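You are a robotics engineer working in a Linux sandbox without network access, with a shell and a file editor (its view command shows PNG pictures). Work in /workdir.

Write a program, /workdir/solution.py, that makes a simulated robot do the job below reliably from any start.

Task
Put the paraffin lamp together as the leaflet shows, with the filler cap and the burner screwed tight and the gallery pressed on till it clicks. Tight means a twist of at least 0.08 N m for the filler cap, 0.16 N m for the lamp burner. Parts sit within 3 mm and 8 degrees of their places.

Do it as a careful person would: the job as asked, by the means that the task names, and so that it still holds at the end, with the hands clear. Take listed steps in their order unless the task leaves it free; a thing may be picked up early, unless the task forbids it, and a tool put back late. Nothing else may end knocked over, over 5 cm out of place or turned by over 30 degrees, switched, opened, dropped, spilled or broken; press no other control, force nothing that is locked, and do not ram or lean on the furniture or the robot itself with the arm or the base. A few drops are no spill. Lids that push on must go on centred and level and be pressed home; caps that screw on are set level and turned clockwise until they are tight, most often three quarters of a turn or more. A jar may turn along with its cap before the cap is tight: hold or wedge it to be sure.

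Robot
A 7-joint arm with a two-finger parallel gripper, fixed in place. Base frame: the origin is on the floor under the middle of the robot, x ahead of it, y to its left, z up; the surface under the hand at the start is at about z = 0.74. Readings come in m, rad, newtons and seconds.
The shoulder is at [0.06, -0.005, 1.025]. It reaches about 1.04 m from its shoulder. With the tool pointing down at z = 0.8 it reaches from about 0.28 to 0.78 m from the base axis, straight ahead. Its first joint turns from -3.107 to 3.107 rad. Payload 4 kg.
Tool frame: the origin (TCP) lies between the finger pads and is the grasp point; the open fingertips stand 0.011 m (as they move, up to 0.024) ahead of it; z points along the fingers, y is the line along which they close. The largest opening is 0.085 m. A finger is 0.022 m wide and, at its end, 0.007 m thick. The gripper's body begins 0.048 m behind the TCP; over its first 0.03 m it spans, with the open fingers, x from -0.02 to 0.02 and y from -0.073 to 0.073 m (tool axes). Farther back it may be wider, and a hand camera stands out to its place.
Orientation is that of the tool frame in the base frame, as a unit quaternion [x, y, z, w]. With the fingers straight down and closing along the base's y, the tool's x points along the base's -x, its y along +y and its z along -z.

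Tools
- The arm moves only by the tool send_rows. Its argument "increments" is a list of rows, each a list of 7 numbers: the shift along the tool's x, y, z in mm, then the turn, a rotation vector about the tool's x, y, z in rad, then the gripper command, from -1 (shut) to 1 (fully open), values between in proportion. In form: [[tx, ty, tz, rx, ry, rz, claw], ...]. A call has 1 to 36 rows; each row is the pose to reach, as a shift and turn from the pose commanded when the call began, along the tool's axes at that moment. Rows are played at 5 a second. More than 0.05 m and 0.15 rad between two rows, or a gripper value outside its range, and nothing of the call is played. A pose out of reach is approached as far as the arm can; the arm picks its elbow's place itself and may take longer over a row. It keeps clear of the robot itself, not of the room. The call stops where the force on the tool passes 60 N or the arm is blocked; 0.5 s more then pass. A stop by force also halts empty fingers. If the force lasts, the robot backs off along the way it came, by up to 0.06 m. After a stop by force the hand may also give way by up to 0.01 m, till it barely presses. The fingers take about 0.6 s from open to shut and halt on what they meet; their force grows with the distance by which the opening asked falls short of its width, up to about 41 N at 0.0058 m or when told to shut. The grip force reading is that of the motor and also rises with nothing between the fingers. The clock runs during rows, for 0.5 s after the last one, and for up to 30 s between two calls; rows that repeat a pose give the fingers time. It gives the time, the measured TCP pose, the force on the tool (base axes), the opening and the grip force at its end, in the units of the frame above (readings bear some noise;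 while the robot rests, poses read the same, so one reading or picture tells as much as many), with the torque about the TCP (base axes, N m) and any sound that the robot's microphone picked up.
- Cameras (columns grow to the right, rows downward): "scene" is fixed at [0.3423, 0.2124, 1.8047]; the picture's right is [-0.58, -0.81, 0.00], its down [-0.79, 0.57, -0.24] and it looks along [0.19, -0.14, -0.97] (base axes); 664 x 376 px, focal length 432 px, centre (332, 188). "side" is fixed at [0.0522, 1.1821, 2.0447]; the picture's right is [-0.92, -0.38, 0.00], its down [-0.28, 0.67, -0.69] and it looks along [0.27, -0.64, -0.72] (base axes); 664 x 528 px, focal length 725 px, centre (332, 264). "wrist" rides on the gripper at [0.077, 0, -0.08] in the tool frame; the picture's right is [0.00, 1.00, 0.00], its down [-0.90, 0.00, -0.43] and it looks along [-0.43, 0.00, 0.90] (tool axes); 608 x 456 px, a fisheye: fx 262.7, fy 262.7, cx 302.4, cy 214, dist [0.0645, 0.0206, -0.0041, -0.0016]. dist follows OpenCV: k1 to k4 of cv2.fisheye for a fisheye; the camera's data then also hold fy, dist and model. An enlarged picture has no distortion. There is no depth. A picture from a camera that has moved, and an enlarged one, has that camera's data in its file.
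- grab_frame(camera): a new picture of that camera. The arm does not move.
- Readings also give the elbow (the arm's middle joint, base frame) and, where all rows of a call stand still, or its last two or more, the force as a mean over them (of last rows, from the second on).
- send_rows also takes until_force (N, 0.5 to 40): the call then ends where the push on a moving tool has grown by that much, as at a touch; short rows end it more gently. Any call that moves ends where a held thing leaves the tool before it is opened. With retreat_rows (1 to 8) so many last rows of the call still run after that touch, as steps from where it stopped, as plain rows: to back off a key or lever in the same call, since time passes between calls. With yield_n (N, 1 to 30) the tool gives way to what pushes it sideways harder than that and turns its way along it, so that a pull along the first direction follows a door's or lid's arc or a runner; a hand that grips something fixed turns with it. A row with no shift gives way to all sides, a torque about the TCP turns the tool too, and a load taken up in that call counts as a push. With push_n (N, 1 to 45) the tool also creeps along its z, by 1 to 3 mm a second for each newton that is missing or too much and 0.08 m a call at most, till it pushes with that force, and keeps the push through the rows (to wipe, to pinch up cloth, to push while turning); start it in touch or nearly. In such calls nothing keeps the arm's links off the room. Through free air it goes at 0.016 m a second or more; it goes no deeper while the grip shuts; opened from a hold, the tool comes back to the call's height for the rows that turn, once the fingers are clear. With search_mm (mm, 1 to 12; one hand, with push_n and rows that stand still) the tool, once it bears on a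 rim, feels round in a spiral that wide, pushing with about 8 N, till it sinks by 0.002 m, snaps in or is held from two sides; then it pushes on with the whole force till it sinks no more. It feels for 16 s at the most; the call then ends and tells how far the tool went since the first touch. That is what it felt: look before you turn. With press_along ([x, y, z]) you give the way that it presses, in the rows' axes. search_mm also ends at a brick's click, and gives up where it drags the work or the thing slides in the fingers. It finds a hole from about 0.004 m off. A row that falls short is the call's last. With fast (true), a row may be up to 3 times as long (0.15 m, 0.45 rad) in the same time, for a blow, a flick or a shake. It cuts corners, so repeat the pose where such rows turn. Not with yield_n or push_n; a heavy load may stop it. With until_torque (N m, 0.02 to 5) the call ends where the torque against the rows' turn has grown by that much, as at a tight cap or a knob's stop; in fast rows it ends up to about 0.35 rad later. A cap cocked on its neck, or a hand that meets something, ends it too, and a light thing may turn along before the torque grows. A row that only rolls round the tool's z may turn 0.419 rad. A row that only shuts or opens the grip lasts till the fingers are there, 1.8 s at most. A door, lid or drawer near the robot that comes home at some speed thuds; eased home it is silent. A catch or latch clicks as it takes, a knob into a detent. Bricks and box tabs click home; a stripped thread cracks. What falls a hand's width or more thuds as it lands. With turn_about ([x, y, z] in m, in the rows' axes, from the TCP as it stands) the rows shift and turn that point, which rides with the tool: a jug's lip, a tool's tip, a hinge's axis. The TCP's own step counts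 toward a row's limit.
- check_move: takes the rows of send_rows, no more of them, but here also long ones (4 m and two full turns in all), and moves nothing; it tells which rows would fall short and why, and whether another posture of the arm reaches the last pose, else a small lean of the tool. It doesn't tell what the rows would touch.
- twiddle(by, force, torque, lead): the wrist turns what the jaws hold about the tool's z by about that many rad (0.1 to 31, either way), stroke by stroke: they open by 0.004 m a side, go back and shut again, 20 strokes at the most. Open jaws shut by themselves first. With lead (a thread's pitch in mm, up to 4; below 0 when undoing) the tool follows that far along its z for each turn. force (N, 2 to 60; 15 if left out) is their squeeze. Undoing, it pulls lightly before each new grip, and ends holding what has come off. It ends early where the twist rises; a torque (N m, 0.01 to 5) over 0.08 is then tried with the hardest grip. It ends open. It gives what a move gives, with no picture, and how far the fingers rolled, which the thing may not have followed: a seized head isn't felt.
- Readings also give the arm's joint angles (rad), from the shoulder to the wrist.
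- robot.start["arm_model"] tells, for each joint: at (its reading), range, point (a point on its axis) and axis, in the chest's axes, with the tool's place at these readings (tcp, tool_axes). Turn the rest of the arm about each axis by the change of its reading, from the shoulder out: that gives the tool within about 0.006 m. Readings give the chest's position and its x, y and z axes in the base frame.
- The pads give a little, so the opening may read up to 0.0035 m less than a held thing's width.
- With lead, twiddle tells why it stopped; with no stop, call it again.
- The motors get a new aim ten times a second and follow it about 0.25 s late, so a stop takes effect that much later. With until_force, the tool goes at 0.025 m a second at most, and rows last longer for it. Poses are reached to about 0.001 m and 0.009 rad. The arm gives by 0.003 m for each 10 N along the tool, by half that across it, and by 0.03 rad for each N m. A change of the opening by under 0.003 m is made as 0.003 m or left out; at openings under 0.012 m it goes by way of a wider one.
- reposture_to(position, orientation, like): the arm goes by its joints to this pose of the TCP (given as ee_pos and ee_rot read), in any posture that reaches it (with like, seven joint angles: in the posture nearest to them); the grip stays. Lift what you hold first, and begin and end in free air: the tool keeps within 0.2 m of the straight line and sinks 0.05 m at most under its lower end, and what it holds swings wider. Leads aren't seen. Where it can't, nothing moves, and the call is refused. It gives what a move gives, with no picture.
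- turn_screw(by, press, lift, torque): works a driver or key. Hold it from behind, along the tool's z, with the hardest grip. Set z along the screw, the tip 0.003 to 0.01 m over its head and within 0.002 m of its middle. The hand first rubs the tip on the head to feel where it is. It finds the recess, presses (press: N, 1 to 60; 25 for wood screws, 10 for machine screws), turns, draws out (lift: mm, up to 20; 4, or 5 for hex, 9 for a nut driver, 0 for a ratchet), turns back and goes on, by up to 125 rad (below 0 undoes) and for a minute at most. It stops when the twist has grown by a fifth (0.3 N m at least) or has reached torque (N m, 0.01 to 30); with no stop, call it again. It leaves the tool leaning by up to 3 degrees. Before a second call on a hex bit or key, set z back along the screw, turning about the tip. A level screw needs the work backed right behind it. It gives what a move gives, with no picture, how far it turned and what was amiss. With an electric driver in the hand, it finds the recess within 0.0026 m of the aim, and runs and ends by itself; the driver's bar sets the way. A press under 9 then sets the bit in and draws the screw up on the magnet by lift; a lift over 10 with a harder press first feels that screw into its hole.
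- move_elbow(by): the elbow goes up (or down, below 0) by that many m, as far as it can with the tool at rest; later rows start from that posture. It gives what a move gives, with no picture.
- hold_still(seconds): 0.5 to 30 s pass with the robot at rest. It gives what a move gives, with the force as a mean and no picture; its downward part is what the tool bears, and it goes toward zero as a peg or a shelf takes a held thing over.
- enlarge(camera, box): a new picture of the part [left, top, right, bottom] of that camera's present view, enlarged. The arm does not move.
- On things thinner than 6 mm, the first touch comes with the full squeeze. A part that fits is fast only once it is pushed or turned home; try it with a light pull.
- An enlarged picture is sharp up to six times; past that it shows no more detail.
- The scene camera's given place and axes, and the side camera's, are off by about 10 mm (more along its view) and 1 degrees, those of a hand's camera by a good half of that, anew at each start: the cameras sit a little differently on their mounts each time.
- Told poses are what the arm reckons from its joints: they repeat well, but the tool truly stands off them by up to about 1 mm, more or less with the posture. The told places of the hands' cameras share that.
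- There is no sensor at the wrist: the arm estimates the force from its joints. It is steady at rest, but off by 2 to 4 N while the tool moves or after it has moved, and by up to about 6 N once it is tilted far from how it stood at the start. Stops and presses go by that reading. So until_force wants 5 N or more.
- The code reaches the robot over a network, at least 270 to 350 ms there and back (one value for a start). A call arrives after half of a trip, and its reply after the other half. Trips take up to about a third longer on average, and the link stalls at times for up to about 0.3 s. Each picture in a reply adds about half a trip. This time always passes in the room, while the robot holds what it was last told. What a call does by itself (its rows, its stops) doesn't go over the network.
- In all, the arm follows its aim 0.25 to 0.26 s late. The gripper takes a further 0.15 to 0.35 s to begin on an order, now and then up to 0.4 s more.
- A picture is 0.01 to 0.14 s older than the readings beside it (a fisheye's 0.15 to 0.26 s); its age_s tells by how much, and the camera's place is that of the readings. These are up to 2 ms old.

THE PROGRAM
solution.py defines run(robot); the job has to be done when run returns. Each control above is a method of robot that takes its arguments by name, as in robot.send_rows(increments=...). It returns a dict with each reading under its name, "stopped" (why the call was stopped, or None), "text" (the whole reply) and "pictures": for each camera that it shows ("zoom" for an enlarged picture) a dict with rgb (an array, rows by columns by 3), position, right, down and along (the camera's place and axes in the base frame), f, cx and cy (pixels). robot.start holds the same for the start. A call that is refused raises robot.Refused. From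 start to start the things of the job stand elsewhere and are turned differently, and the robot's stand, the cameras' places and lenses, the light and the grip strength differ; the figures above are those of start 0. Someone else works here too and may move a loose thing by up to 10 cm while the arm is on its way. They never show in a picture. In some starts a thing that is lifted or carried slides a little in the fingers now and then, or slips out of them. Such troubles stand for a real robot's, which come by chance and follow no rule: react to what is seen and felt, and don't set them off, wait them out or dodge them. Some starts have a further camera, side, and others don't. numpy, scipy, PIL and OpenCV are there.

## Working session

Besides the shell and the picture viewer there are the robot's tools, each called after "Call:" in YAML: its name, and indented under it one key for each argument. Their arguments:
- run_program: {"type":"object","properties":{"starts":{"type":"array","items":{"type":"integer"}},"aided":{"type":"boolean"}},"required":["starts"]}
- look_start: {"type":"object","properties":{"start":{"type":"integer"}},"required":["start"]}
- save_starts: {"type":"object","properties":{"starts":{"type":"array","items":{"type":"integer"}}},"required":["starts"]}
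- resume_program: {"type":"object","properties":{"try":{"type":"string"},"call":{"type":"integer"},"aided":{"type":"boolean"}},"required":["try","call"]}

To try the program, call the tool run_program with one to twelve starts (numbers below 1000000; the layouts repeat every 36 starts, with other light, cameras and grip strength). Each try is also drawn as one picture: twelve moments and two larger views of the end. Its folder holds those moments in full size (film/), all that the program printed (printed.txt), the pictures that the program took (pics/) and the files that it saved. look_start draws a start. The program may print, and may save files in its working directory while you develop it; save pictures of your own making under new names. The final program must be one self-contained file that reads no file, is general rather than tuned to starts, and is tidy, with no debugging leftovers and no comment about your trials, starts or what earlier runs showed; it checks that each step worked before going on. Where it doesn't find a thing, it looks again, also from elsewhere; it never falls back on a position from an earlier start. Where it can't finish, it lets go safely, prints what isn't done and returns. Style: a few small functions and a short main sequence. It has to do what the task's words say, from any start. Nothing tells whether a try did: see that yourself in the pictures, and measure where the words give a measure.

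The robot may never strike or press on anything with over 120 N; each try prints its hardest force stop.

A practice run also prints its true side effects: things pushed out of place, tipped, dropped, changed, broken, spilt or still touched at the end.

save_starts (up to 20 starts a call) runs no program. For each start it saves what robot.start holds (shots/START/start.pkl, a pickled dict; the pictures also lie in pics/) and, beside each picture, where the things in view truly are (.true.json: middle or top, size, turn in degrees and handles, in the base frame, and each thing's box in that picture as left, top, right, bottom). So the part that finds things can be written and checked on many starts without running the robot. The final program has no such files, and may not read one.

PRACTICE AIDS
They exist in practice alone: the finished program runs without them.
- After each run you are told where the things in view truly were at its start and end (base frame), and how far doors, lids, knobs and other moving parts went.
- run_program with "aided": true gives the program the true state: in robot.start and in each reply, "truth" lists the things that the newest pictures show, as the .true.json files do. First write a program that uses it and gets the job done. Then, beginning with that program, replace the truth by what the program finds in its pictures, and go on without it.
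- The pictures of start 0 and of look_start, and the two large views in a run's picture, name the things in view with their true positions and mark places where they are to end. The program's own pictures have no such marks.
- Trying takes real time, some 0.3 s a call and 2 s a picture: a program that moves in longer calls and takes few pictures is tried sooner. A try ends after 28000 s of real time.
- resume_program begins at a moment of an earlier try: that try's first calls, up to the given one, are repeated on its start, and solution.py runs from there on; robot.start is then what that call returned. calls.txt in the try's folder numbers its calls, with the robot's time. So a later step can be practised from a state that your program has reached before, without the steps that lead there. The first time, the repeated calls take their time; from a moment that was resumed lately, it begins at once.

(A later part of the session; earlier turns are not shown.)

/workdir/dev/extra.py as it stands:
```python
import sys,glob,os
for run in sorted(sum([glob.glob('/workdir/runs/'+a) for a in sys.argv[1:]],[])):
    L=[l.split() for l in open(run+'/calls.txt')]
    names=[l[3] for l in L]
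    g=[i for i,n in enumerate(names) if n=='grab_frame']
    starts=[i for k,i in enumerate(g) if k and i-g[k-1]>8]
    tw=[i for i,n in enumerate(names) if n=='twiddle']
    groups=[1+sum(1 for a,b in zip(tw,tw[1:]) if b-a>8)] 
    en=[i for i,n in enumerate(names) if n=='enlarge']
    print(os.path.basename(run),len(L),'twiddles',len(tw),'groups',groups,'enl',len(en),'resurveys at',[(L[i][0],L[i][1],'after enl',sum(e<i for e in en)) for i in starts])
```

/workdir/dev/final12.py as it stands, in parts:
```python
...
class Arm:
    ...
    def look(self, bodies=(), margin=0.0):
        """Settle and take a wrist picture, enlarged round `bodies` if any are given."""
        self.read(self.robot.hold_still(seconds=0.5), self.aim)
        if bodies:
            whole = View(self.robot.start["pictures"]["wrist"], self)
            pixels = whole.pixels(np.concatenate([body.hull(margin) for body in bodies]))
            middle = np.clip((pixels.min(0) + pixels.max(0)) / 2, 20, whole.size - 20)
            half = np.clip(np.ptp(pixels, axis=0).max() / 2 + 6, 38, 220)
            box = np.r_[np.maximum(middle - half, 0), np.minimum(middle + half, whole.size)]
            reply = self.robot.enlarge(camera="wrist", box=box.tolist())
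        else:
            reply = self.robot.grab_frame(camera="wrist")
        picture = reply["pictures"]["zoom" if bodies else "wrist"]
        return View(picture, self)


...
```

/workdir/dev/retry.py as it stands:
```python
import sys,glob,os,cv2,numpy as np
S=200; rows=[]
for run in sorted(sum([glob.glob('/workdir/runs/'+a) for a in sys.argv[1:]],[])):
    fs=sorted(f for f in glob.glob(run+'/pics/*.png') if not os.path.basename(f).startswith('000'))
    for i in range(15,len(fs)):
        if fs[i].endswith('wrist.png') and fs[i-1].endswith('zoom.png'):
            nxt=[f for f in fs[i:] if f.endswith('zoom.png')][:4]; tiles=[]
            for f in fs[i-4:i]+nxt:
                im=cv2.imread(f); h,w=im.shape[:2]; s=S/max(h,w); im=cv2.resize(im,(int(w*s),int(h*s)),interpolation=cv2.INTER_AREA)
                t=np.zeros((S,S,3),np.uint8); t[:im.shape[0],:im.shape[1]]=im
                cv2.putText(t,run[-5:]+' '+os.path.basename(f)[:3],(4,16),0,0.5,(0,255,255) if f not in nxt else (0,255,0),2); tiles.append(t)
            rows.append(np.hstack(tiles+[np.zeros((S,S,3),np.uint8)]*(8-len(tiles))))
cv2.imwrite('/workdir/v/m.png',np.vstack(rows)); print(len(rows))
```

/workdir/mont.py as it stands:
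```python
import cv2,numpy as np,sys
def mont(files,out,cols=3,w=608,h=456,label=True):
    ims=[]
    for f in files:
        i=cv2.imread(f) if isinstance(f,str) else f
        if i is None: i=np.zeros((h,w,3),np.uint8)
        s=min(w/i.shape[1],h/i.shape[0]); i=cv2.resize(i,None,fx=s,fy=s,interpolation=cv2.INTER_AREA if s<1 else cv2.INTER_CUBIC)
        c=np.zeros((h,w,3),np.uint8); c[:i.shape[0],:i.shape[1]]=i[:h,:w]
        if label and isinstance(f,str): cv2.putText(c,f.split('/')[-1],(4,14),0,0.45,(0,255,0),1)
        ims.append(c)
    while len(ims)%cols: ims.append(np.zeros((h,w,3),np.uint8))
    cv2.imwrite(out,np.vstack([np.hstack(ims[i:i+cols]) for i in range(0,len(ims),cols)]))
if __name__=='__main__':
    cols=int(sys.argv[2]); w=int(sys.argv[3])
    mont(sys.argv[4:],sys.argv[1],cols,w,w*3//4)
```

Call:
run_program:
  starts: [60036,60037,60038,60039,60040,60041,60042,60043,60044,60045,60046,60047]

```text
start 60036: the program ran to its end; ended at 1001 s after 464 calls; force stops 0; side effects: none; picture: runs/070_start60036/film.png
truly, at the start (base frame, m): green lamp fount middle [0.614, 0.002, 0.804], turned 152.0 degrees; wick sleeve middle [0.73, -0.18, 0.771], turned 90.0 degrees; flame spreader middle [0.65, -0.175, 0.765], turned 90.0 degrees; shade ring middle [0.708, 0.207, 0.749], turned 90.0 degrees; glass chimney middle [0.751, 0.416, 0.805], turned 133.0 degrees; white lamp shade middle [0.592, 0.301, 0.787], turned 90.0 degrees; smoke cap middle [0.57, -0.18, 0.759], turned 90.0 degrees; filler cap middle [0.809, -0.245, 0.747], turned -157.0 degrees; lamp burner middle [0.65, -0.295, 0.769], turned 90.0 degrees; chimney gallery middle [0.57, -0.295, 0.754], turned -180.0 degrees; lamp leaflet middle [0.384, -0.009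, 0.873], turned 94.0 degrees; red lamp tray middle [0.65, 0.255, 0.745], turned 90.0 degrees
truly, at the end (base frame, m): green lamp fount middle [0.612, 0.002, 0.804], turned 146.0 degrees; wick sleeve middle [0.613, 0.002, 0.843], turned 112.0 degrees; flame spreader middle [0.613, 0.002, 0.869], turned 106.0 degrees; shade ring middle [0.613, 0.002, 0.85], turned 64.0 degrees; glass chimney middle [0.612, 0.002, 0.927], turned 102.0 degrees; white lamp shade middle [0.613, 0.002, 0.891], turned 61.0 degrees; smoke cap middle [0.612, 0.002, 0.998], turned 110.0 degrees; filler cap middle [0.603, 0.049, 0.824], turned -174.0 degrees; lamp burner middle [0.61, 0.007, 0.842], turned -66.0 degrees; chimney gallery middle [0.612, 0.002, 0.867], turned -150.0 degrees; lamp leaflet middle [0.384, -0.009, 0.873], turned 94.0 degrees; blue lamp tray middle [0.65, -0.235, 0.752], turned 90.0 degrees
truly, parts that move: barrel pump handle turns from 0 (shut) to 40 (open) degrees: -0 at the start, -0 to -0 on the way, -0 at the end
The lamp is assembled.

start 60037: the program ran to its end; ended at 970 s after 465 calls; force stops 0; side effects: none; picture: runs/070_start60037/film.png
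truly, at the start (base frame, m): green lamp fount middle [0.69, 0.01, 0.804], turned 90.0 degrees; wick sleeve middle [0.73, -0.18, 0.771], turned 90.0 degrees; flame spreader middle [0.65, -0.175, 0.765], turned 90.0 degrees; shade ring middle [0.708, 0.207, 0.749], turned 90.0 degrees; glass chimney middle [0.809, 0.286, 0.805], turned 179.0 degrees; white lamp shade middle [0.592, 0.301, 0.787], turned 90.0 degrees; smoke cap middle [0.57, -0.18, 0.759], turned 90.0 degrees; filler cap middle [0.759, -0.322, 0.751], turned 79.0 degrees; lamp burner middle [0.65, -0.296, 0.769], turned 90.0 degrees; chimney gallery middle [0.57, -0.295, 0.754], turned 180.0 degrees; lamp leaflet middle [0.391, -0.066, 0.873], turned 92.0 degrees; red lamp tray middle [0.65, 0.255, 0.745], turned 90.0 degrees
truly, at the end (base frame, m): green lamp fount middle [0.688, 0.012, 0.804], turned 84.0 degrees; wick sleeve middle [0.688, 0.012, 0.843], turned 113.0 degrees; flame spreader middle [0.689, 0.012, 0.869], turned 107.0 degrees; shade ring middle [0.688, 0.012, 0.85], turned 122.0 degrees; glass chimney middle [0.689, 0.012, 0.927], turned 159.0 degrees; white lamp shade middle [0.689, 0.012, 0.891], turned 62.0 degrees; smoke cap middle [0.688, 0.011, 0.998], turned 111.0 degrees; filler cap middle [0.726, 0.042, 0.824], turned 125.0 degrees; lamp burner middle [0.686, 0.017, 0.842], turned -68.0 degrees; chimney gallery middle [0.688, 0.012, 0.867], turned -149.0 degrees; lamp leaflet middle [0.391, -0.066, 0.873], turned 92.0 degrees; blue lamp tray middle [0.649, -0.235, 0.752], turned 90.0 degrees; red lamp tray middle [0.65, 0.255, 0.745], turned 90.0 degrees
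truly, parts that move: barrel pump handle turns from 0 (shut) to 40 (open) degrees: -0 at the start, -0 to -0 on the way, -0 at the end
The lamp is assembled.

start 60038: the program ran to its end; ended at 959 s after 477 calls; force stops 0; side effects: none; picture: runs/070_start60038/film.png
truly, at the start (base frame, m): green lamp fount middle [0.632, -0.106, 0.804], turned -106.0 degrees; wick sleeve middle [0.54, 0.086, 0.771], turned -88.0 degrees; flame spreader middle [0.62, 0.085, 0.765], turned -88.0 degrees; shade ring middle [0.542, -0.307, 0.749], turned -90.0 degrees; glass chimney middle [0.475, -0.516, 0.805], turned 108.0 degrees; white lamp shade middle [0.658, -0.401, 0.787], turned -90.0 degrees; smoke cap middle [0.699, 0.093, 0.759], turned -88.0 degrees; filler cap middle [0.403, 0.145, 0.747], turned -134.0 degrees; lamp burner middle [0.615, 0.205, 0.769], turned -88.0 degrees; chimney gallery middle [0.695, 0.208, 0.754], turned 2.0 degrees; red lamp tray middle [0.6, -0.355, 0.745], turned -90.0 degrees
truly, at the end (base frame, m): green lamp fount middle [0.638, -0.112, 0.804], turned -124.0 degrees; wick sleeve middle [0.639, -0.112, 0.843], turned -119.0 degrees; flame spreader middle [0.639, -0.112, 0.869], turned -107.0 degrees; shade ring middle [0.639, -0.112, 0.85], turned -71.0 degrees; glass chimney middle [0.638, -0.112, 0.927], turned 148.0 degrees; white lamp shade middle [0.639, -0.112, 0.891], turned -67.0 degrees; smoke cap middle [0.639, -0.112, 0.998], turned -107.0 degrees; filler cap middle [0.591, -0.121, 0.824], turned 170.0 degrees; lamp burner middle [0.635, -0.116, 0.842], turned 52.0 degrees; chimney gallery middle [0.638, -0.112, 0.867], turned -27.0 degrees; lamp leaflet middle [0.869, -0.125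, 0.873], turned -93.0 degrees; blue lamp tray middle [0.617, 0.144, 0.752], turned -88.0 degrees; red lamp tray middle [0.6, -0.355, 0.745], turned -90.0 degrees
The lamp is assembled.

start 60039: the program ran to its end; ended at 903 s after 412 calls; force stops 0; side effects: none; picture: runs/070_start60039/film.png
truly, at the start (base frame, m): green lamp fount middle [0.693, -0.034, 0.804], turned -83.0 degrees; wick sleeve middle [0.57, 0.13, 0.771], turned -90.0 degrees; flame spreader middle [0.65, 0.125, 0.765], turned -90.0 degrees; shade ring middle [0.582, -0.264, 0.749], turned -87.0 degrees; glass chimney middle [0.596, -0.388, 0.809], turned -72.0 degrees; white lamp shade middle [0.703, -0.352, 0.787], turned -87.0 degrees; smoke cap middle [0.73, 0.13, 0.759], turned -90.0 degrees; filler cap middle [0.444, 0.327, 0.747], turned 90.0 degrees; lamp burner middle [0.65, 0.245, 0.769], turned -90.0 degrees; chimney gallery middle [0.73, 0.245, 0.754], turned 0.0 degrees
truly, at the end (base frame, m): green lamp fount middle [0.694, -0.035, 0.804], turned -85.0 degrees; wick sleeve middle [0.695, -0.035, 0.843], turned -108.0 degrees; flame spreader middle [0.694, -0.035, 0.869], turned -105.0 degrees; shade ring middle [0.694, -0.035, 0.85], turned -63.0 degrees; glass chimney middle [0.695, -0.035, 0.927], turned -39.0 degrees; white lamp shade middle [0.695, -0.036, 0.891], turned -61.0 degrees; smoke cap middle [0.695, -0.035, 0.998], turned -104.0 degrees; filler cap middle [0.663, -0.072, 0.824], turned 64.0 degrees; lamp burner middle [0.692, -0.04, 0.842], turned 65.0 degrees; chimney gallery middle [0.694, -0.035, 0.867], turned -23.0 degrees; lamp leaflet middle [0.924, 0.034, 0.873], turned -91.0 degrees; blue lamp tray middle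 [0.65, 0.185, 0.752], turned -90.0 degrees
The lamp is assembled.

start 60040: the program ran to its end; ended at 877 s after 412 calls; force stops 0; side effects: none; picture: runs/070_start60040/film.png
truly, at the start (base frame, m): green lamp fount middle [0.61, -0.16, 0.804], turned -90.0 degrees; wick sleeve middle [0.592, 0.048, 0.771], turned -90.0 degrees; flame spreader middle [0.672, 0.044, 0.765], turned -90.0 degrees; shade ring middle [0.594, -0.394, 0.749], turned -86.0 degrees; glass chimney middle [0.495, -0.475, 0.805], turned 61.0 degrees; white lamp shade middle [0.717, -0.479, 0.787], turned -86.0 degrees; smoke cap middle [0.752, 0.049, 0.759], turned -90.0 degrees; filler cap middle [0.495, 0.141, 0.747], turned 24.0 degrees; lamp burner middle [0.672, 0.164, 0.769], turned -90.0 degrees; chimney gallery middle [0.752, 0.164, 0.754], turned 0.0 degrees; blue lamp tray middle [0.672, 0.104, 0.752], turned -90.0 degrees
truly, at the end (base frame, m): green lamp fount middle [0.611, -0.16, 0.804], turned -93.0 degrees; wick sleeve middle [0.611, -0.16, 0.843], turned -113.0 degrees; flame spreader middle [0.611, -0.16, 0.869], turned -110.0 degrees; shade ring middle [0.611, -0.16, 0.85], turned -84.0 degrees; glass chimney middle [0.61, -0.16, 0.927], turned 89.0 degrees; white lamp shade middle [0.612, -0.161, 0.891], turned -66.0 degrees; smoke cap middle [0.61, -0.159, 0.998], turned -111.0 degrees; filler cap middle [0.575, -0.192, 0.824], turned 7.0 degrees; lamp burner middle [0.608, -0.165, 0.842], turned 58.0 degrees; chimney gallery middle [0.611, -0.16, 0.867], turned -30.0 degrees
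The lamp is assembled.

start 60041: the program ran to its end; ended at 904 s after 413 calls; force stops 0; side effects: none; picture: runs/070_start60041/film.png
truly, at the start (base frame, m): green lamp fount middle [0.61, -0.16, 0.804], turned -90.0 degrees; wick sleeve middle [0.57, 0.03, 0.771], turned -90.0 degrees; flame spreader middle [0.65, 0.025, 0.765], turned -90.0 degrees; shade ring middle [0.592, -0.357, 0.749], turned -90.0 degrees; glass chimney middle [0.459, -0.541, 0.805], turned 31.0 degrees; white lamp shade middle [0.708, -0.451, 0.787], turned -90.0 degrees; smoke cap middle [0.73, 0.03, 0.759], turned -90.0 degrees; filler cap middle [0.463, 0.199, 0.747], turned -151.0 degrees; lamp burner middle [0.65, 0.145, 0.769], turned -90.0 degrees; chimney gallery middle [0.73, 0.145, 0.754], turned 0.0 degrees; red lamp tray middle [0.65, -0.405, 0.745], turned -90.0 degrees
truly, at the end (base frame, m): green lamp fount middle [0.61, -0.16, 0.804], turned -91.0 degrees; wick sleeve middle [0.61, -0.16, 0.843], turned -110.0 degrees; flame spreader middle [0.61, -0.16, 0.869], turned -109.0 degrees; shade ring middle [0.609, -0.159, 0.85], turned -77.0 degrees; glass chimney middle [0.609, -0.159, 0.927], turned 68.0 degrees; white lamp shade middle [0.61, -0.16, 0.891], turned -71.0 degrees; smoke cap middle [0.61, -0.16, 0.998], turned -109.0 degrees; filler cap middle [0.575, -0.193, 0.824], turned -176.0 degrees; lamp burner middle [0.607, -0.164, 0.842], turned 60.0 degrees; chimney gallery middle [0.61, -0.16, 0.867], turned -29.0 degrees; blue lamp tray middle [0.65, 0.085, 0.752], turned -90.0 degrees
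The lamp is assembled.

start 60042: the program ran to its end; ended at 982 s after 466 calls; force stops 0; side effects: none; picture: runs/070_start60042/film.png
truly, at the start (base frame, m): green lamp fount middle [0.69, 0.06, 0.804], turned 90.0 degrees; wick sleeve middle [0.73, -0.13, 0.771], turned 90.0 degrees; flame spreader middle [0.65, -0.125, 0.765], turned 90.0 degrees; shade ring middle [0.708, 0.257, 0.749], turned 90.0 degrees; glass chimney middle [0.809, 0.422, 0.805], turned -23.0 degrees; white lamp shade middle [0.592, 0.351, 0.787], turned 90.0 degrees; smoke cap middle [0.57, -0.13, 0.759], turned 90.0 degrees; filler cap middle [0.804, -0.335, 0.747], turned -143.0 degrees; lamp burner middle [0.65, -0.246, 0.769], turned 90.0 degrees; chimney gallery middle [0.57, -0.245, 0.754], turned 180.0 degrees; lamp leaflet middle [0.385, 0.03, 0.873], turned 92.0 degrees; blue lamp tray middle [0.65, -0.185, 0.752], turned 90.0 degrees
truly, at the end (base frame, m): green lamp fount middle [0.687, 0.062, 0.804], turned 82.0 degrees; wick sleeve middle [0.688, 0.062, 0.843], turned 106.0 degrees; flame spreader middle [0.688, 0.062, 0.869], turned 107.0 degrees; shade ring middle [0.687, 0.062, 0.85], turned 65.0 degrees; glass chimney middle [0.688, 0.062, 0.927], turned -47.0 degrees; white lamp shade middle [0.688, 0.062, 0.891], turned 62.0 degrees; smoke cap middle [0.687, 0.063, 0.998], turned 110.0 degrees; filler cap middle [0.726, 0.091, 0.824], turned -81.0 degrees; lamp burner middle [0.685, 0.067, 0.842], turned -64.0 degrees; chimney gallery middle [0.687, 0.062, 0.867], turned -149.0 degrees; lamp leaflet middle [0.385, 0.03, 0.873], turned 92.0 degrees; blue lamp tray middle [0.65, -0.185, 0.752], turned 90.0 degrees; red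 lamp tray middle [0.65, 0.305, 0.745], turned 90.0 degrees
truly, parts that move: barrel pump handle turns from 0 (shut) to 40 (open) degrees: -0 at the start, -0 to -0 on the way, -0 at the end
The lamp is assembled.

start 60043: the program ran to its end; ended at 984 s after 463 calls; force stops 0; side effects: none; picture: runs/070_start60043/film.png
truly, at the start (base frame, m): green lamp fount middle [0.61, -0.16, 0.804], turned -90.0 degrees; wick sleeve middle [0.587, 0.044, 0.771], turned -90.0 degrees; flame spreader middle [0.667, 0.039, 0.765], turned -90.0 degrees; shade ring middle [0.604, -0.37, 0.749], turned -102.0 degrees; glass chimney middle [0.47, -0.554, 0.805], turned -75.0 degrees; white lamp shade middle [0.697, -0.486, 0.787], turned -102.0 degrees; smoke cap middle [0.747, 0.044, 0.759], turned -90.0 degrees; filler cap middle [0.572, 0.109, 0.751], turned 44.0 degrees; lamp burner middle [0.667, 0.16, 0.769], turned -90.0 degrees; chimney gallery middle [0.747, 0.159, 0.754], turned 0.0 degrees; red lamp tray middle [0.65, -0.429, 0.745], turned -102.0 degrees
truly, at the end (base frame, m): green lamp fount middle [0.612, -0.162, 0.804], turned -95.0 degrees; wick sleeve middle [0.612, -0.163, 0.843], turned -113.0 degrees; flame spreader middle [0.612, -0.162, 0.869], turned -111.0 degrees; shade ring middle [0.612, -0.162, 0.85], turned -76.0 degrees; glass chimney middle [0.612, -0.162, 0.927], turned -38.0 degrees; white lamp shade middle [0.612, -0.162, 0.891], turned -81.0 degrees; smoke cap middle [0.612, -0.162, 0.998], turned -110.0 degrees; filler cap middle [0.575, -0.193, 0.825], turned 76.0 degrees; lamp burner middle [0.609, -0.167, 0.842], turned 58.0 degrees; chimney gallery middle [0.612, -0.162, 0.867],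 turned -29.0 degrees
The lamp is assembled.

start 60044: the program ran to its end; ended at 852 s after 410 calls; force stops 0; side effects: none; picture: runs/070_start60044/film.png
truly, at the start (base frame, m): green lamp fount middle [0.56, -0.11, 0.804], turned -90.0 degrees; wick sleeve middle [0.524, 0.102, 0.771], turned -93.0 degrees; flame spreader middle [0.603, 0.092, 0.765], turned -93.0 degrees; shade ring middle [0.543, -0.324, 0.749], turned -90.0 degrees; glass chimney middle [0.447, -0.479, 0.805], turned 36.0 degrees; white lamp shade middle [0.659, -0.417, 0.787], turned -90.0 degrees; smoke cap middle [0.684, 0.092, 0.759], turned -93.0 degrees; filler cap middle [0.545, 0.167, 0.751], turned -80.0 degrees; lamp burner middle [0.611, 0.212, 0.769], turned -93.0 degrees; chimney gallery middle [0.69, 0.207, 0.754], turned -3.0 degrees; red lamp tray middle [0.601, -0.371, 0.745], turned -90.0 degrees
truly, at the end (base frame, m): green lamp fount middle [0.561, -0.111, 0.804], turned -92.0 degrees; wick sleeve middle [0.562, -0.11, 0.843], turned -126.0 degrees; flame spreader middle [0.561, -0.11, 0.869], turned -115.0 degrees; shade ring middle [0.562, -0.111, 0.85], turned -73.0 degrees; glass chimney middle [0.561, -0.11, 0.927], turned 75.0 degrees; white lamp shade middle [0.562, -0.11, 0.891], turned -68.0 degrees; smoke cap middle [0.561, -0.11, 0.998], turned -114.0 degrees; filler cap middle [0.526, -0.144, 0.824], turned -107.0 degrees; lamp burner middle [0.558, -0.115, 0.842], turned 53.0 degrees; chimney gallery middle [0.561, -0.111, 0.867], turned -34.0 degrees
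The lamp is assembled.

start 60045: the program ran to its end; ended at 962 s after 464 calls; force stops 0; side effects: none; picture: runs/070_start60045/film.png
truly, at the start (base frame, m): green lamp fount middle [0.633, -0.032, 0.804], turned -176.0 degrees; wick sleeve middle [0.726, -0.268, 0.771], turned 84.0 degrees; flame spreader middle [0.647, -0.254, 0.765], turned 84.0 degrees; shade ring middle [0.7, 0.169, 0.749], turned 91.0 degrees; glass chimney middle [0.859, 0.332, 0.805], turned 176.0 degrees; white lamp shade middle [0.583, 0.261, 0.787], turned 91.0 degrees; smoke cap middle [0.567, -0.251, 0.759], turned 84.0 degrees; filler cap middle [0.715, -0.343, 0.751], turned -126.0 degrees; lamp burner middle [0.635, -0.374, 0.769], turned 84.0 degrees; chimney gallery middle [0.555, -0.366, 0.754], turned 174.0 degrees; lamp leaflet middle [0.386, -0.037, 0.873], turned 88.0 degrees; red lamp tray middle [0.642, 0.216, 0.745], turned 91.0 degrees
truly, at the end (base frame, m): green lamp fount middle [0.631, -0.035, 0.804], turned -179.0 degrees; wick sleeve middle [0.631, -0.035, 0.843], turned 110.0 degrees; flame spreader middle [0.632, -0.035, 0.869], turned 104.0 degrees; shade ring middle [0.631, -0.035, 0.85], turned 56.0 degrees; glass chimney middle [0.631, -0.035, 0.927], turned 150.0 degrees; white lamp shade middle [0.632, -0.035, 0.891], turned 61.0 degrees; smoke cap middle [0.631, -0.035, 0.998], turned 120.0 degrees; filler cap middle [0.597, -0.001, 0.824], turned -136.0 degrees; lamp burner middle [0.629, -0.03, 0.842], turned -67.0 degrees; chimney gallery middle [0.631, -0.035, 0.867], turned -153.0 degrees; lamp leaflet middle [0.386, -0.037, 0.873], turned 88.0 degrees; red lamp tray middle [0.642, 0.216, 0.745], turned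 91.0 degrees
truly, parts that move: barrel pump handle turns from 0 (shut) to 40 (open) degrees: -0 at the start, -0 to -0 on the way, -0 at the end
The lamp is assembled.

start 60046: the program ran to its end; ended at 914 s after 447 calls; force stops 0; side effects: none; picture: runs/070_start60046/film.png
truly, at the start (base frame, m): green lamp fount middle [0.609, -0.026, 0.804], turned -1.0 degrees; wick sleeve middle [0.73, -0.18, 0.771], turned 90.0 degrees; flame spreader middle [0.65, -0.175, 0.765], turned 90.0 degrees; shade ring middle [0.708, 0.207, 0.749], turned 90.0 degrees; glass chimney middle [0.716, 0.415, 0.805], turned 121.0 degrees; white lamp shade middle [0.592, 0.301, 0.787], turned 90.0 degrees; smoke cap middle [0.57, -0.18, 0.759], turned 90.0 degrees; filler cap middle [0.813, -0.246, 0.747], turned 48.0 degrees; lamp burner middle [0.65, -0.295, 0.769], turned 90.0 degrees; chimney gallery middle [0.57, -0.295, 0.754], turned -180.0 degrees; lamp leaflet middle [0.405, -0.092, 0.873], turned 90.0 degrees
truly, at the end (base frame, m): green lamp fount middle [0.611, -0.026, 0.804], turned -5.0 degrees; wick sleeve middle [0.611, -0.026, 0.843], turned 109.0 degrees; flame spreader middle [0.611, -0.026, 0.869], turned 104.0 degrees; shade ring middle [0.611, -0.026, 0.85], turned 60.0 degrees; glass chimney middle [0.611, -0.026, 0.927], turned 86.0 degrees; white lamp shade middle [0.611, -0.027, 0.891], turned 55.0 degrees; smoke cap middle [0.611, -0.026, 0.998], turned 107.0 degrees; filler cap middle [0.642, -0.062, 0.824], turned 35.0 degrees; lamp burner middle [0.609, -0.021, 0.842], turned -70.0 degrees; chimney gallery middle [0.611, -0.026, 0.867], turned -152.0 degrees; lamp leaflet middle [0.405, -0.092,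 0.873], turned 90.0 degrees; blue lamp tray middle [0.65, -0.235, 0.752], turned 90.0 degrees
truly, parts that move: barrel pump handle turns from 0 (shut) to 40 (open) degrees: -0 at the start, -0 to -0 on the way, -0 at the end
The lamp is assembled.

start 60047: the program crashed; ended at 1339 s after 717 calls; force stops 0; side effects: lamp leaflet is still touched; picture: runs/070_start60047/film.png
truly, at the start (base frame, m): green lamp fount middle [0.69, -0.04, 0.804], turned 90.0 degrees; wick sleeve middle [0.73, -0.23, 0.771], turned 90.0 degrees; flame spreader middle [0.65, -0.225, 0.765], turned 90.0 degrees; shade ring middle [0.716, 0.184, 0.749], turned 91.0 degrees; glass chimney middle [0.804, 0.304, 0.805], turned -165.0 degrees; white lamp shade middle [0.598, 0.276, 0.787], turned 91.0 degrees; smoke cap middle [0.57, -0.23, 0.759], turned 90.0 degrees; filler cap middle [0.711, -0.305, 0.751], turned 41.0 degrees; lamp burner middle [0.65, -0.346, 0.769], turned 90.0 degrees; chimney gallery middle [0.57, -0.345, 0.754], turned 180.0 degrees; lamp leaflet middle [0.388, -0.09, 0.873], turned 85.0 degrees
truly, at the end (base frame, m): green lamp fount middle [0.689, -0.037, 0.804], turned 81.0 degrees; wick sleeve middle [0.69, -0.037, 0.843], turned 103.0 degrees; flame spreader middle [0.689, -0.038, 0.869], turned 118.0 degrees; shade ring middle [0.689, -0.038, 0.85], turned 56.0 degrees; glass chimney middle [0.709, 0.263, 0.768], turned -169.0 degrees; white lamp shade middle [0.598, 0.276, 0.787], turned 91.0 degrees; smoke cap middle [0.57, -0.23, 0.759], turned 90.0 degrees; filler cap middle [0.728, -0.009, 0.824], turned 32.0 degrees; lamp burner middle [0.687, -0.032, 0.842], turned -72.0 degrees; chimney gallery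 middle [0.689, -0.037, 0.867], turned -143.0 degrees; red lamp tray middle [0.657, 0.231, 0.745], turned 91.0 degrees
truly, parts that move: barrel pump handle turns from 0 (shut) to 40 (open) degrees: -0 at the start, -0 to -0 on the way, -0 at the end
The robot refused a move: row 1 steps farther than a row can; nothing moved
Traceback (most recent call last):
  File "solution.py", line 772, in run
    job.withdraw()
    ~~~~~~~~~~~~^^
  File "solution.py", line 761, in withdraw
    self.arm.move(self.arm.p - 0.08 * heading(azimuth(self.arm.p)) + UP * 0.03)
    ~~~~~~~~~~~~~^^^^^^^^^^^^^^^^^^^^^^^^^^^^^^^^^^^^^^^^^^^^^^^^^^^^^^^^^^^^^^
  File "solution.py", line 385, in move
    self.read(self.robot.send_rows(increments=rows, **how), (pose[:3], tool_axes(*pose[3:])))
              ~~~~~~~~~~~~~~~~~~~~^^^^^^^^^^^^^^^^^^^^^^^^
Refused: row 1 steps farther than a row can; nothing moved
```

View /workdir/runs/070_start60047/film.png

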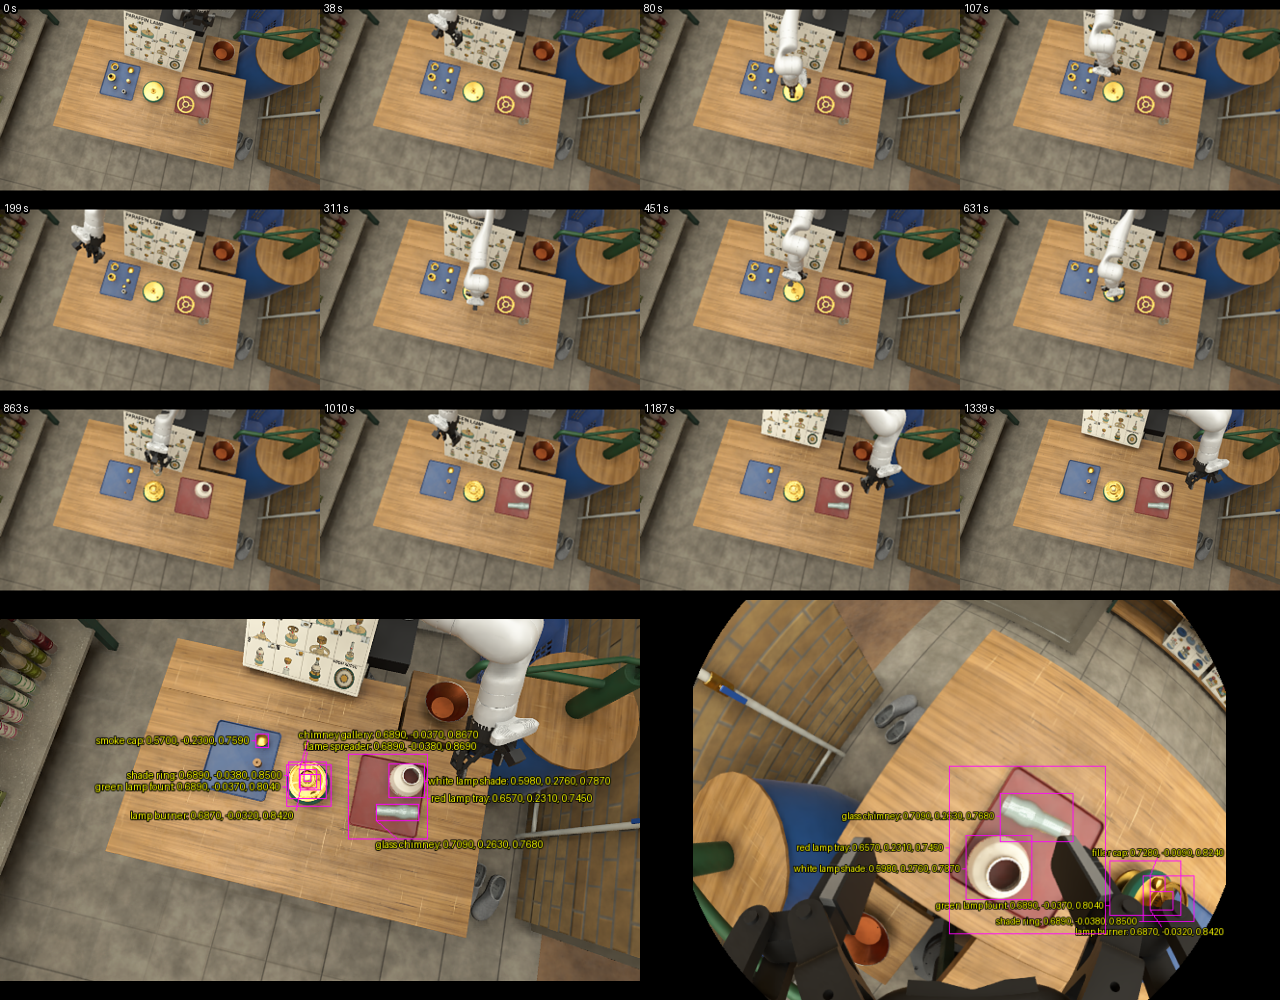

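```bash
cd /workdir && python3 dev/extra.py '070*'; python3 dev/retry.py '070_start60047'; sed -n '325,720p' runs/070_start60047/calls.txt | awk '{printf "%s %s %s | ", $1,$2,$4} NR%8==0{print ""}' | sed 's/send_rows/S/g; s/hold_still/h/g; s/grab_frame/G/g; s/enlarge/E/g'; ls runs/070_start60047/pics | grep png | tail -120 | tr '\n' ' '
```

```text
070_start60036 464 twiddles 17 groups [2] enl 76 resurveys at [('258', '634.0', 'after enl', 39)]
070_start60037 465 twiddles 17 groups [2] enl 76 resurveys at [('170', '395.5', 'after enl', 24)]
070_start60038 477 twiddles 18 groups [2] enl 79 resurveys at [('292', '654.9', 'after enl', 46)]
070_start60039 412 twiddles 18 groups [2] enl 74 resurveys at []
070_start60040 412 twiddles 18 groups [2] enl 74 resurveys at []
070_start60041 413 twiddles 18 groups [2] enl 74 resurveys at []
070_start60042 466 twiddles 18 groups [2] enl 76 resurveys at [('79', '166.1', 'after enl', 9)]
070_start60043 463 twiddles 17 groups [2] enl 76 resurveys at [('289', '681.3', 'after enl', 46)]
070_start60044 410 twiddles 17 groups [2] enl 74 resurveys at []
070_start60045 464 twiddles 17 groups [2] enl 76 resurveys at [('391', '847.3', 'after enl', 68)]
070_start60046 447 twiddles 17 groups [2] enl 83 resurveys at []
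070_start60047 715 twiddles 17 groups [2] enl 77 resurveys at [('79', '166.6', 'after enl', 9), ('440', '910.4', 'after enl', 72)]
7
325 741.6 S | 326 743.0 h | 327 743.3 E | 328 745.4 S | 329 747.9 S | 330 749.0 S | 331 750.4 h | 332 750.7 E | 
333 752.9 S | 334 754.2 S | 335 759.8 S | 336 761.1 h | 337 761.5 E | 338 763.9 S | 339 765.2 h | 340 765.5 E | 
341 767.7 S | 342 768.7 S | 343 770.4 S | 344 772.8 S | 345 773.9 S | 346 775.2 h | 347 775.6 E | 348 777.2 h | 
349 777.6 E | 350 779.1 S | 351 783.1 S | 352 786.1 S | 353 787.4 h | 354 787.8 E | 355 789.7 S | 356 790.8 S | 
357 792.1 h | 358 792.4 E | 359 793.8 S | 360 794.8 S | 361 796.0 S | 362 797.4 S | 363 799.0 S | 364 801.4 S | 
365 802.4 S | 366 803.9 S | 367 805.2 h | 368 805.5 E | 369 807.3 S | 370 809.9 S | 371 811.0 S | 372 812.3 h | 
373 812.6 E | 374 814.4 S | 375 815.5 S | 376 816.8 S | 377 818.1 h | 378 818.5 E | 379 821.5 S | 380 822.8 h | 
381 823.1 E | 382 825.5 S | 383 826.5 S | 384 828.2 S | 385 831.0 S | 386 832.3 h | 387 832.7 E | 388 834.6 h | 
389 834.9 E | 390 837.0 S | 391 839.6 S | 392 840.9 h | 393 841.2 E | 394 844.2 S | 395 845.3 S | 396 846.7 S | 
397 848.0 h | 398 848.4 E | 399 850.5 h | 400 850.8 E | 401 853.0 S | 402 856.3 S | 403 857.6 h | 404 858.0 E | 
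405 861.5 S | 406 862.7 S | 407 864.0 h | 408 864.4 E | 409 866.4 h | 410 866.8 E | 411 868.9 S | 412 872.4 S | 
413 873.8 h | 414 874.3 E | 415 877.9 S | 416 879.1 S | 417 880.4 h | 418 880.8 E | 419 883.0 h | 420 883.4 E | 
421 885.6 S | 422 887.9 S | 423 889.2 h | 424 889.6 E | 425 891.2 S | 426 892.5 S | 427 893.8 h | 428 894.1 E | 
429 895.4 S | 430 897.2 S | 431 898.5 h | 432 898.9 E | 433 901.1 S | 434 902.3 S | 435 903.6 h | 436 904.0 E | 
437 905.5 S | 438 908.7 S | 439 910.0 h | 440 910.4 G | 441 912.5 S | 442 913.8 h | 443 914.2 G | 444 916.4 S | 
445 917.7 h | 446 918.0 G | 447 920.8 S | 448 922.1 h | 449 922.4 G | 450 924.4 S | 451 925.7 h | 452 926.1 G | 
453 928.1 S | 454 929.4 h | 455 929.8 G | 456 931.9 S | 457 933.3 h | 458 933.6 G | 459 936.4 S | 460 937.7 h | 
461 938.0 G | 462 940.1 S | 463 941.4 h | 464 941.7 G | 465 944.5 S | 466 945.8 h | 467 946.2 G | 468 949.1 S | 
469 950.5 h | 470 950.8 G | 471 953.1 S | 472 954.5 h | 473 954.8 G | 474 957.7 S | 475 959.0 h | 476 959.4 G | 
477 961.8 S | 478 963.1 h | 479 963.4 G | 480 974.6 S | 481 975.9 h | 482 976.3 E | 483 977.7 S | 484 979.3 S | 
485 981.9 S | 486 983.2 h | 487 983.5 G | 488 986.3 S | 489 987.6 h | 490 988.0 G | 491 990.0 S | 492 991.3 h | 
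493 991.6 G | 494 993.9 S | 495 995.2 h | 496 995.5 G | 497 997.4 S | 498 998.7 h | 499 999.0 G | 500 1001.8 S | 
501 1003.1 h | 502 1003.5 G | 503 1005.5 S | 504 1006.9 h | 505 1007.2 G | 506 1010.0 S | 507 1011.3 h | 508 1011.6 G | 
509 1013.6 S | 510 1014.9 h | 511 1015.3 G | 512 1018.0 S | 513 1019.4 h | 514 1019.7 G | 515 1021.9 S | 516 1023.2 h | 
517 1023.5 G | 518 1025.8 S | 519 1027.1 h | 520 1027.4 G | 521 1029.7 S | 522 1031.0 h | 523 1031.3 G | 524 1033.7 S | 
525 1035.0 h | 526 1035.3 G | 527 1050.0 S | 528 1051.3 h | 529 1051.7 E | 530 1053.8 S | 531 1055.4 S | 532 1057.2 S | 
533 1058.5 h | 534 1058.9 G | 535 1061.0 S | 536 1062.3 h | 537 1062.7 G | 538 1065.5 S | 539 1066.9 h | 540 1067.3 G | 
541 1070.3 S | 542 1071.6 h | 543 1071.9 G | 544 1073.9 S | 545 1075.2 h | 546 1075.5 G | 547 1077.6 S | 548 1078.9 h | 
549 1079.2 G | 550 1081.2 S | 551 1082.6 h | 552 1082.9 G | 553 1085.7 S | 554 1087.0 h | 555 1087.3 G | 556 1089.4 S | 
557 1090.7 h | 558 1091.0 G | 559 1093.1 S | 560 1094.4 h | 561 1094.7 G | 562 1096.9 S | 563 1098.3 h | 564 1098.6 G | 
565 1101.5 S | 566 1102.9 h | 567 1103.2 G | 568 1105.6 S | 569 1106.9 h | 570 1107.3 G | 571 1109.6 S | 572 1111.0 h | 
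573 1111.3 G | 574 1126.6 S | 575 1127.9 h | 576 1128.3 E | 577 1129.7 S | 578 1131.3 S | 579 1133.9 S | 580 1135.2 h | 
581 1135.5 G | 582 1137.6 S | 583 1138.9 h | 584 1139.2 G | 585 1142.0 S | 586 1143.3 h | 587 1143.6 G | 588 1145.6 S | 
589 1147.0 h | 590 1147.3 G | 591 1149.4 S | 592 1150.7 h | 593 1151.0 G | 594 1153.0 S | 595 1154.4 h | 596 1154.7 G | 
597 1157.5 S | 598 1158.8 h | 599 1159.1 G | 600 1161.1 S | 601 1162.5 h | 602 1162.8 G | 603 1164.8 S | 604 1166.2 h | 
605 1166.5 G | 606 1169.2 S | 607 1170.6 h | 608 1170.9 G | 609 1173.1 S | 610 1174.5 h | 611 1174.8 G | 612 1177.0 S | 
613 1178.3 h | 614 1178.7 G | 615 1181.6 S | 616 1183.0 h | 617 1183.3 G | 618 1185.7 S | 619 1187.0 h | 620 1187.3 G | 
621 1198.5 S | 622 1199.8 h | 623 1200.2 E | 624 1201.5 S | 625 1203.1 S | 626 1205.6 S | 627 1206.9 h | 628 1207.2 G | 
629 1210.0 S | 630 1211.3 h | 631 1211.6 G | 632 1213.7 S | 633 1215.0 h | 634 1215.3 G | 635 1217.5 S | 636 1218.8 h | 
637 1219.2 G | 638 1221.2 S | 639 1222.5 h | 640 1222.8 G | 641 1225.6 S | 642 1226.9 h | 643 1227.2 G | 644 1229.2 S | 
645 1230.6 h | 646 1230.9 G | 647 1233.2 S | 648 1234.5 h | 649 1234.8 G | 650 1237.6 S | 651 1238.9 h | 652 1239.2 G | 
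653 1241.4 S | 654 1242.7 h | 655 1243.0 G | 656 1245.4 S | 657 1246.7 h | 658 1247.1 G | 659 1250.1 S | 660 1251.4 h | 
661 1251.7 G | 662 1254.1 S | 663 1255.4 h | 664 1255.8 G | 665 1257.8 S | 666 1259.1 h | 667 1259.4 G | 668 1272.4 S | 
669 1273.7 h | 670 1274.0 E | 671 1276.1 S | 672 1277.8 S | 673 1280.1 S | 674 1281.5 h | 675 1281.8 G | 676 1283.9 S | 
677 1285.2 h | 678 1285.5 G | 679 1287.7 S | 680 1289.1 h | 681 1289.4 G | 682 1291.5 S | 683 1292.8 h | 684 1293.2 G | 
685 1295.0 S | 686 1296.4 h | 687 1296.8 G | 688 1298.8 S | 689 1300.1 h | 690 1300.4 G | 691 1302.5 S | 692 1303.8 h | 
693 1304.1 G | 694 1306.3 S | 695 1307.6 h | 696 1308.0 G | 697 1310.0 S | 698 1311.3 h | 699 1311.6 G | 700 1313.7 S | 
701 1315.0 h | 702 1315.3 G | 703 1317.5 S | 704 1318.8 h | 705 1319.2 G | 706 1321.4 S | 707 1322.7 h | 708 1323.0 G | 
709 1325.2 S | 710 1326.5 h | 711 1326.9 G | 712 1328.5 S | 713 1329.8 h | 714 1330.2 G | 715 1338.9 S | 351_zoom.png 358_zoom.png 360_zoom.png 366_zoom.png 370_zoom.png 375_zoom.png 380_zoom.png 383_zoom.png 390_zoom.png 393_zoom.png 398_zoom.png 402_zoom.png 412_zoom.png 417_zoom.png 422_zoom.png 426_zoom.png 432_zoom.png 434_zoom.png 438_zoom.png 443_zoom.png 445_zoom.png 449_zoom.png 454_zoom.png 456_zoom.png 460_zoom.png 464_zoom.png 466_zoom.png 470_zoom.png 474_zoom.png 478_zoom.png 482_zoom.png 487_wrist.png 490_wrist.png 493_wrist.png 496_wrist.png 499_wrist.png 502_wrist.png 505_wrist.png 508_wrist.png 511_wrist.png 514_wrist.png 517_wrist.png 520_wrist.png 524_wrist.png 527_wrist.png 530_zoom.png 535_wrist.png 538_wrist.png 541_wrist.png 544_wrist.png 547_wrist.png 550_wrist.png 553_wrist.png 557_wrist.png 560_wrist.png 563_wrist.png 566_wrist.png 569_wrist.png 572_wrist.png 575_wrist.png 578_zoom.png 583_wrist.png 586_wrist.png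 590_wrist.png 593_wrist.png 596_wrist.png 599_wrist.png 602_wrist.png 605_wrist.png 608_wrist.png 611_wrist.png 614_wrist.png 617_wrist.png 620_wrist.png 623_wrist.png 627_zoom.png 632_wrist.png 635_wrist.png 638_wrist.png 641_wrist.png 644_wrist.png 647_wrist.png 650_wrist.png 653_wrist.png 656_wrist.png 659_wrist.png 662_wrist.png 665_wrist.png 668_wrist.png 672_wrist.png 675_zoom.png 680_wrist.png 683_wrist.png 686_wrist.png 689_wrist.png 692_wrist.png 695_wrist.png 698_wrist.png 701_wrist.png 704_wrist.png 707_wrist.png 710_wrist.png 714_wrist.png 717_wrist.png 720_wrist.png 723_zoom.png 728_wrist.png 731_wrist.png 734_wrist.png 737_wrist.png 740_wrist.png 743_wrist.png 746_wrist.png 749_wrist.png 752_wrist.png 755_wrist.png 759_wrist.png 762_wrist.png 765_wrist.png 768_wrist.png 
```

```bash
cd /workdir && cat dev/mont.py; python3 dev/mont.py 070_start60047 410 730 7 230; ls runs/070_start60047/film
```

```text
import sys,glob,cv2,numpy as np
run,a,b=sys.argv[1],int(sys.argv[2]),int(sys.argv[3]); cols=int(sys.argv[4]) if len(sys.argv)>4 else 6
S=int(sys.argv[5]) if len(sys.argv)>5 else 300
fs=sorted(glob.glob(f'/workdir/runs/{run}/pics/*zoom.png'))
tiles=[]
for i,f in enumerate(fs,1):
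    if a<=i<=b:
        im=cv2.imread(f); h,w=im.shape[:2]; s=S/max(h,w); im=cv2.resize(im,(int(w*s),int(h*s)),interpolation=cv2.INTER_AREA)
        t=np.zeros((S,S,3),np.uint8); t[:im.shape[0],:im.shape[1]]=im
        cv2.putText(t,f'E{i} c{f.split("/")[-1][:3]}',(4,18),0,0.6,(0,255,255),2); tiles.append(t)
while len(tiles)%cols: tiles.append(np.zeros((S,S,3),np.uint8))
cv2.imwrite('/workdir/v/m.png',np.vstack([np.hstack(tiles[i:i+cols]) for i in range(0,len(tiles),cols)]))
00_0s.png
01_38s.png
02_80s.png
03_107s.png
04_199s.png
05_311s.png
06_451s.png
07_631s.png
08_863s.png
09_1010s.png
10_1187s.png
11_1339s.pngTraceback (most recent call last):
  File "/workdir/dev/mont.py", line 12, in <module>
    cv2.imwrite('/workdir/v/m.png',np.vstack([np.hstack(tiles[i:i+cols]) for i in range(0,len(tiles),cols)]))
                                   ~~~~~~~~~^^^^^^^^^^^^^^^^^^^^^^^^^^^^^^^^^^^^^^^^^^^^^^^^^^^^^^^^^^^^^^^^
    return _nx.concatenate(arrs, 0, dtype=dtype, casting=casting)
           ~~~~~~~~~~~~~~~^^^^^^^^^^^^^^^^^^^^^^^^^^^^^^^^^^^^^^^
ValueError: need at least one array to concatenate
```

View /workdir/v/m.png

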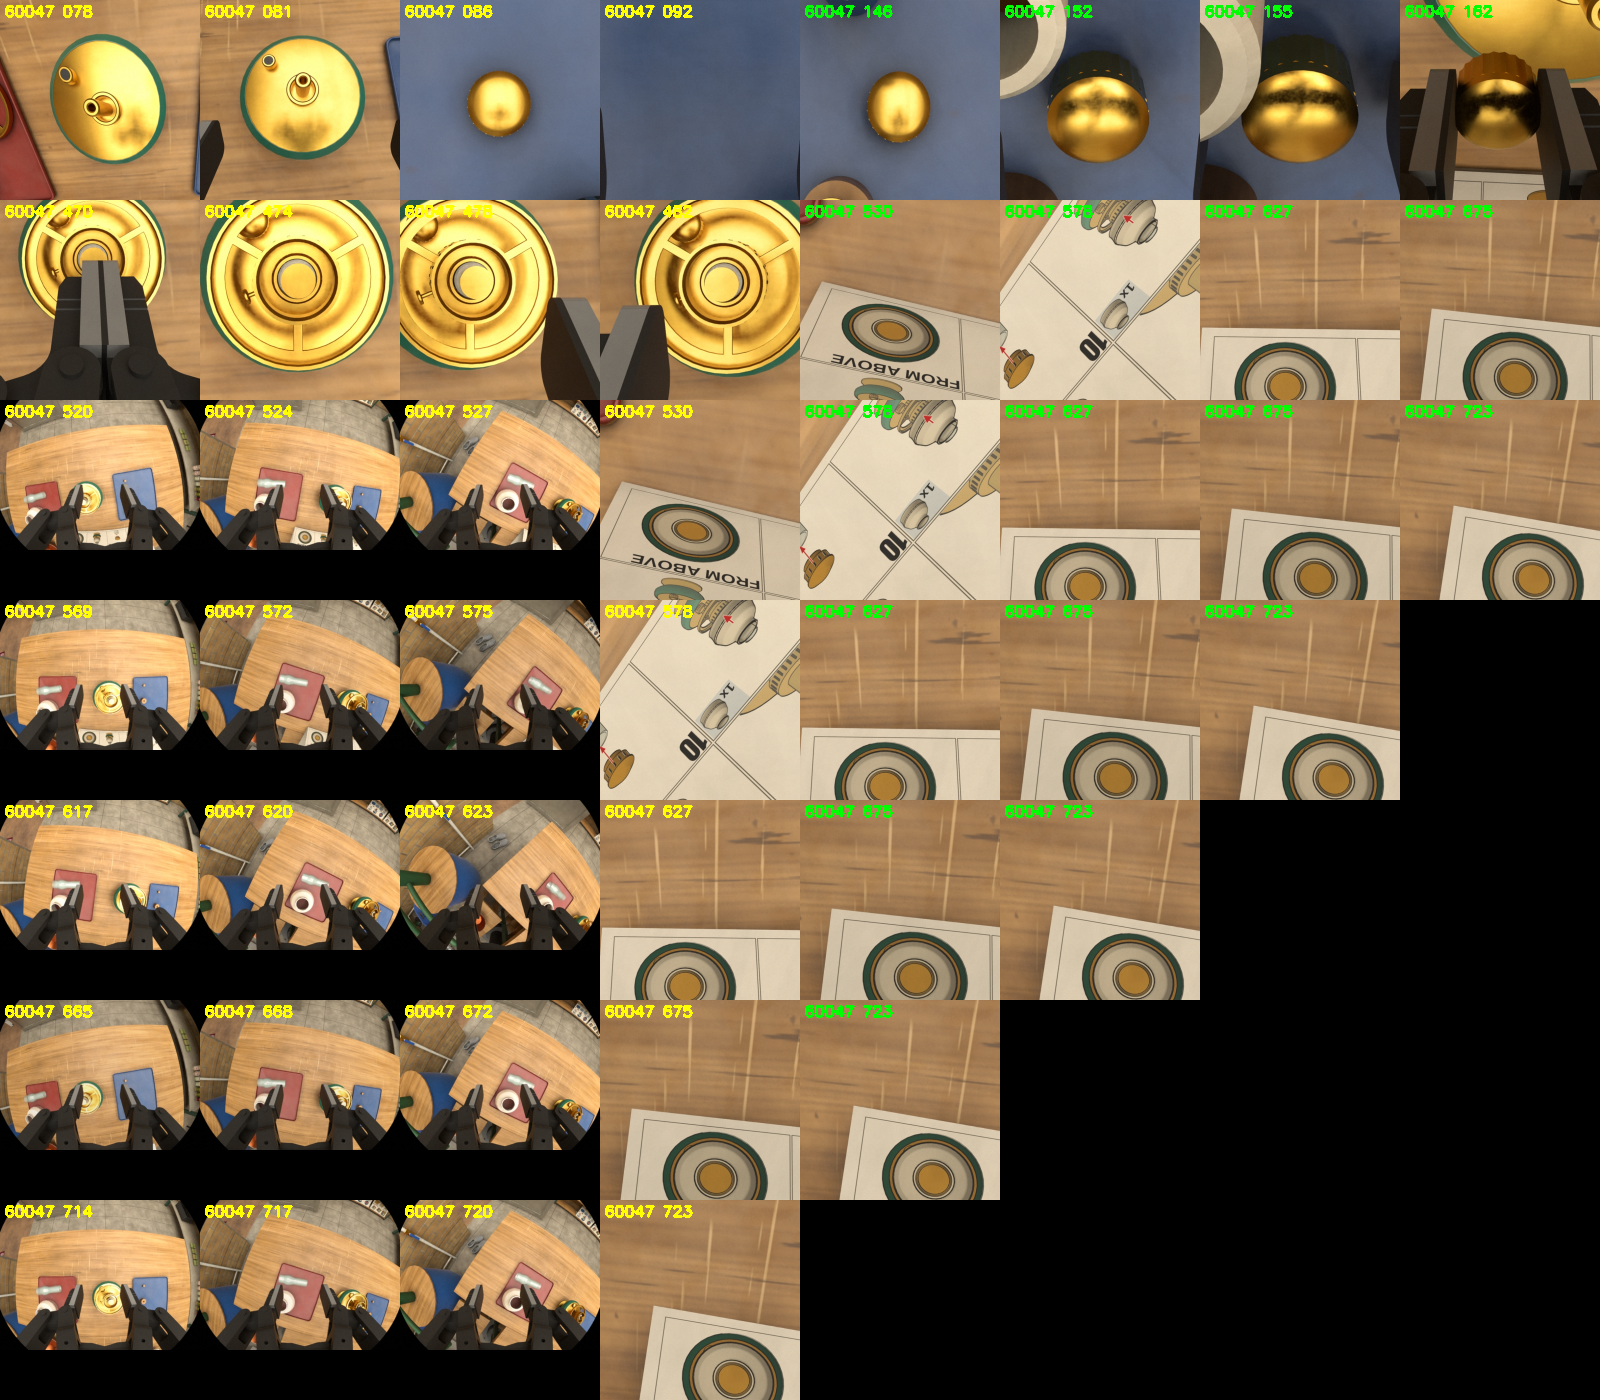

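```bash
cd /workdir && python3 dev/mont.py 070_start60047 53 72 5 320
```

```text
(no output)
```

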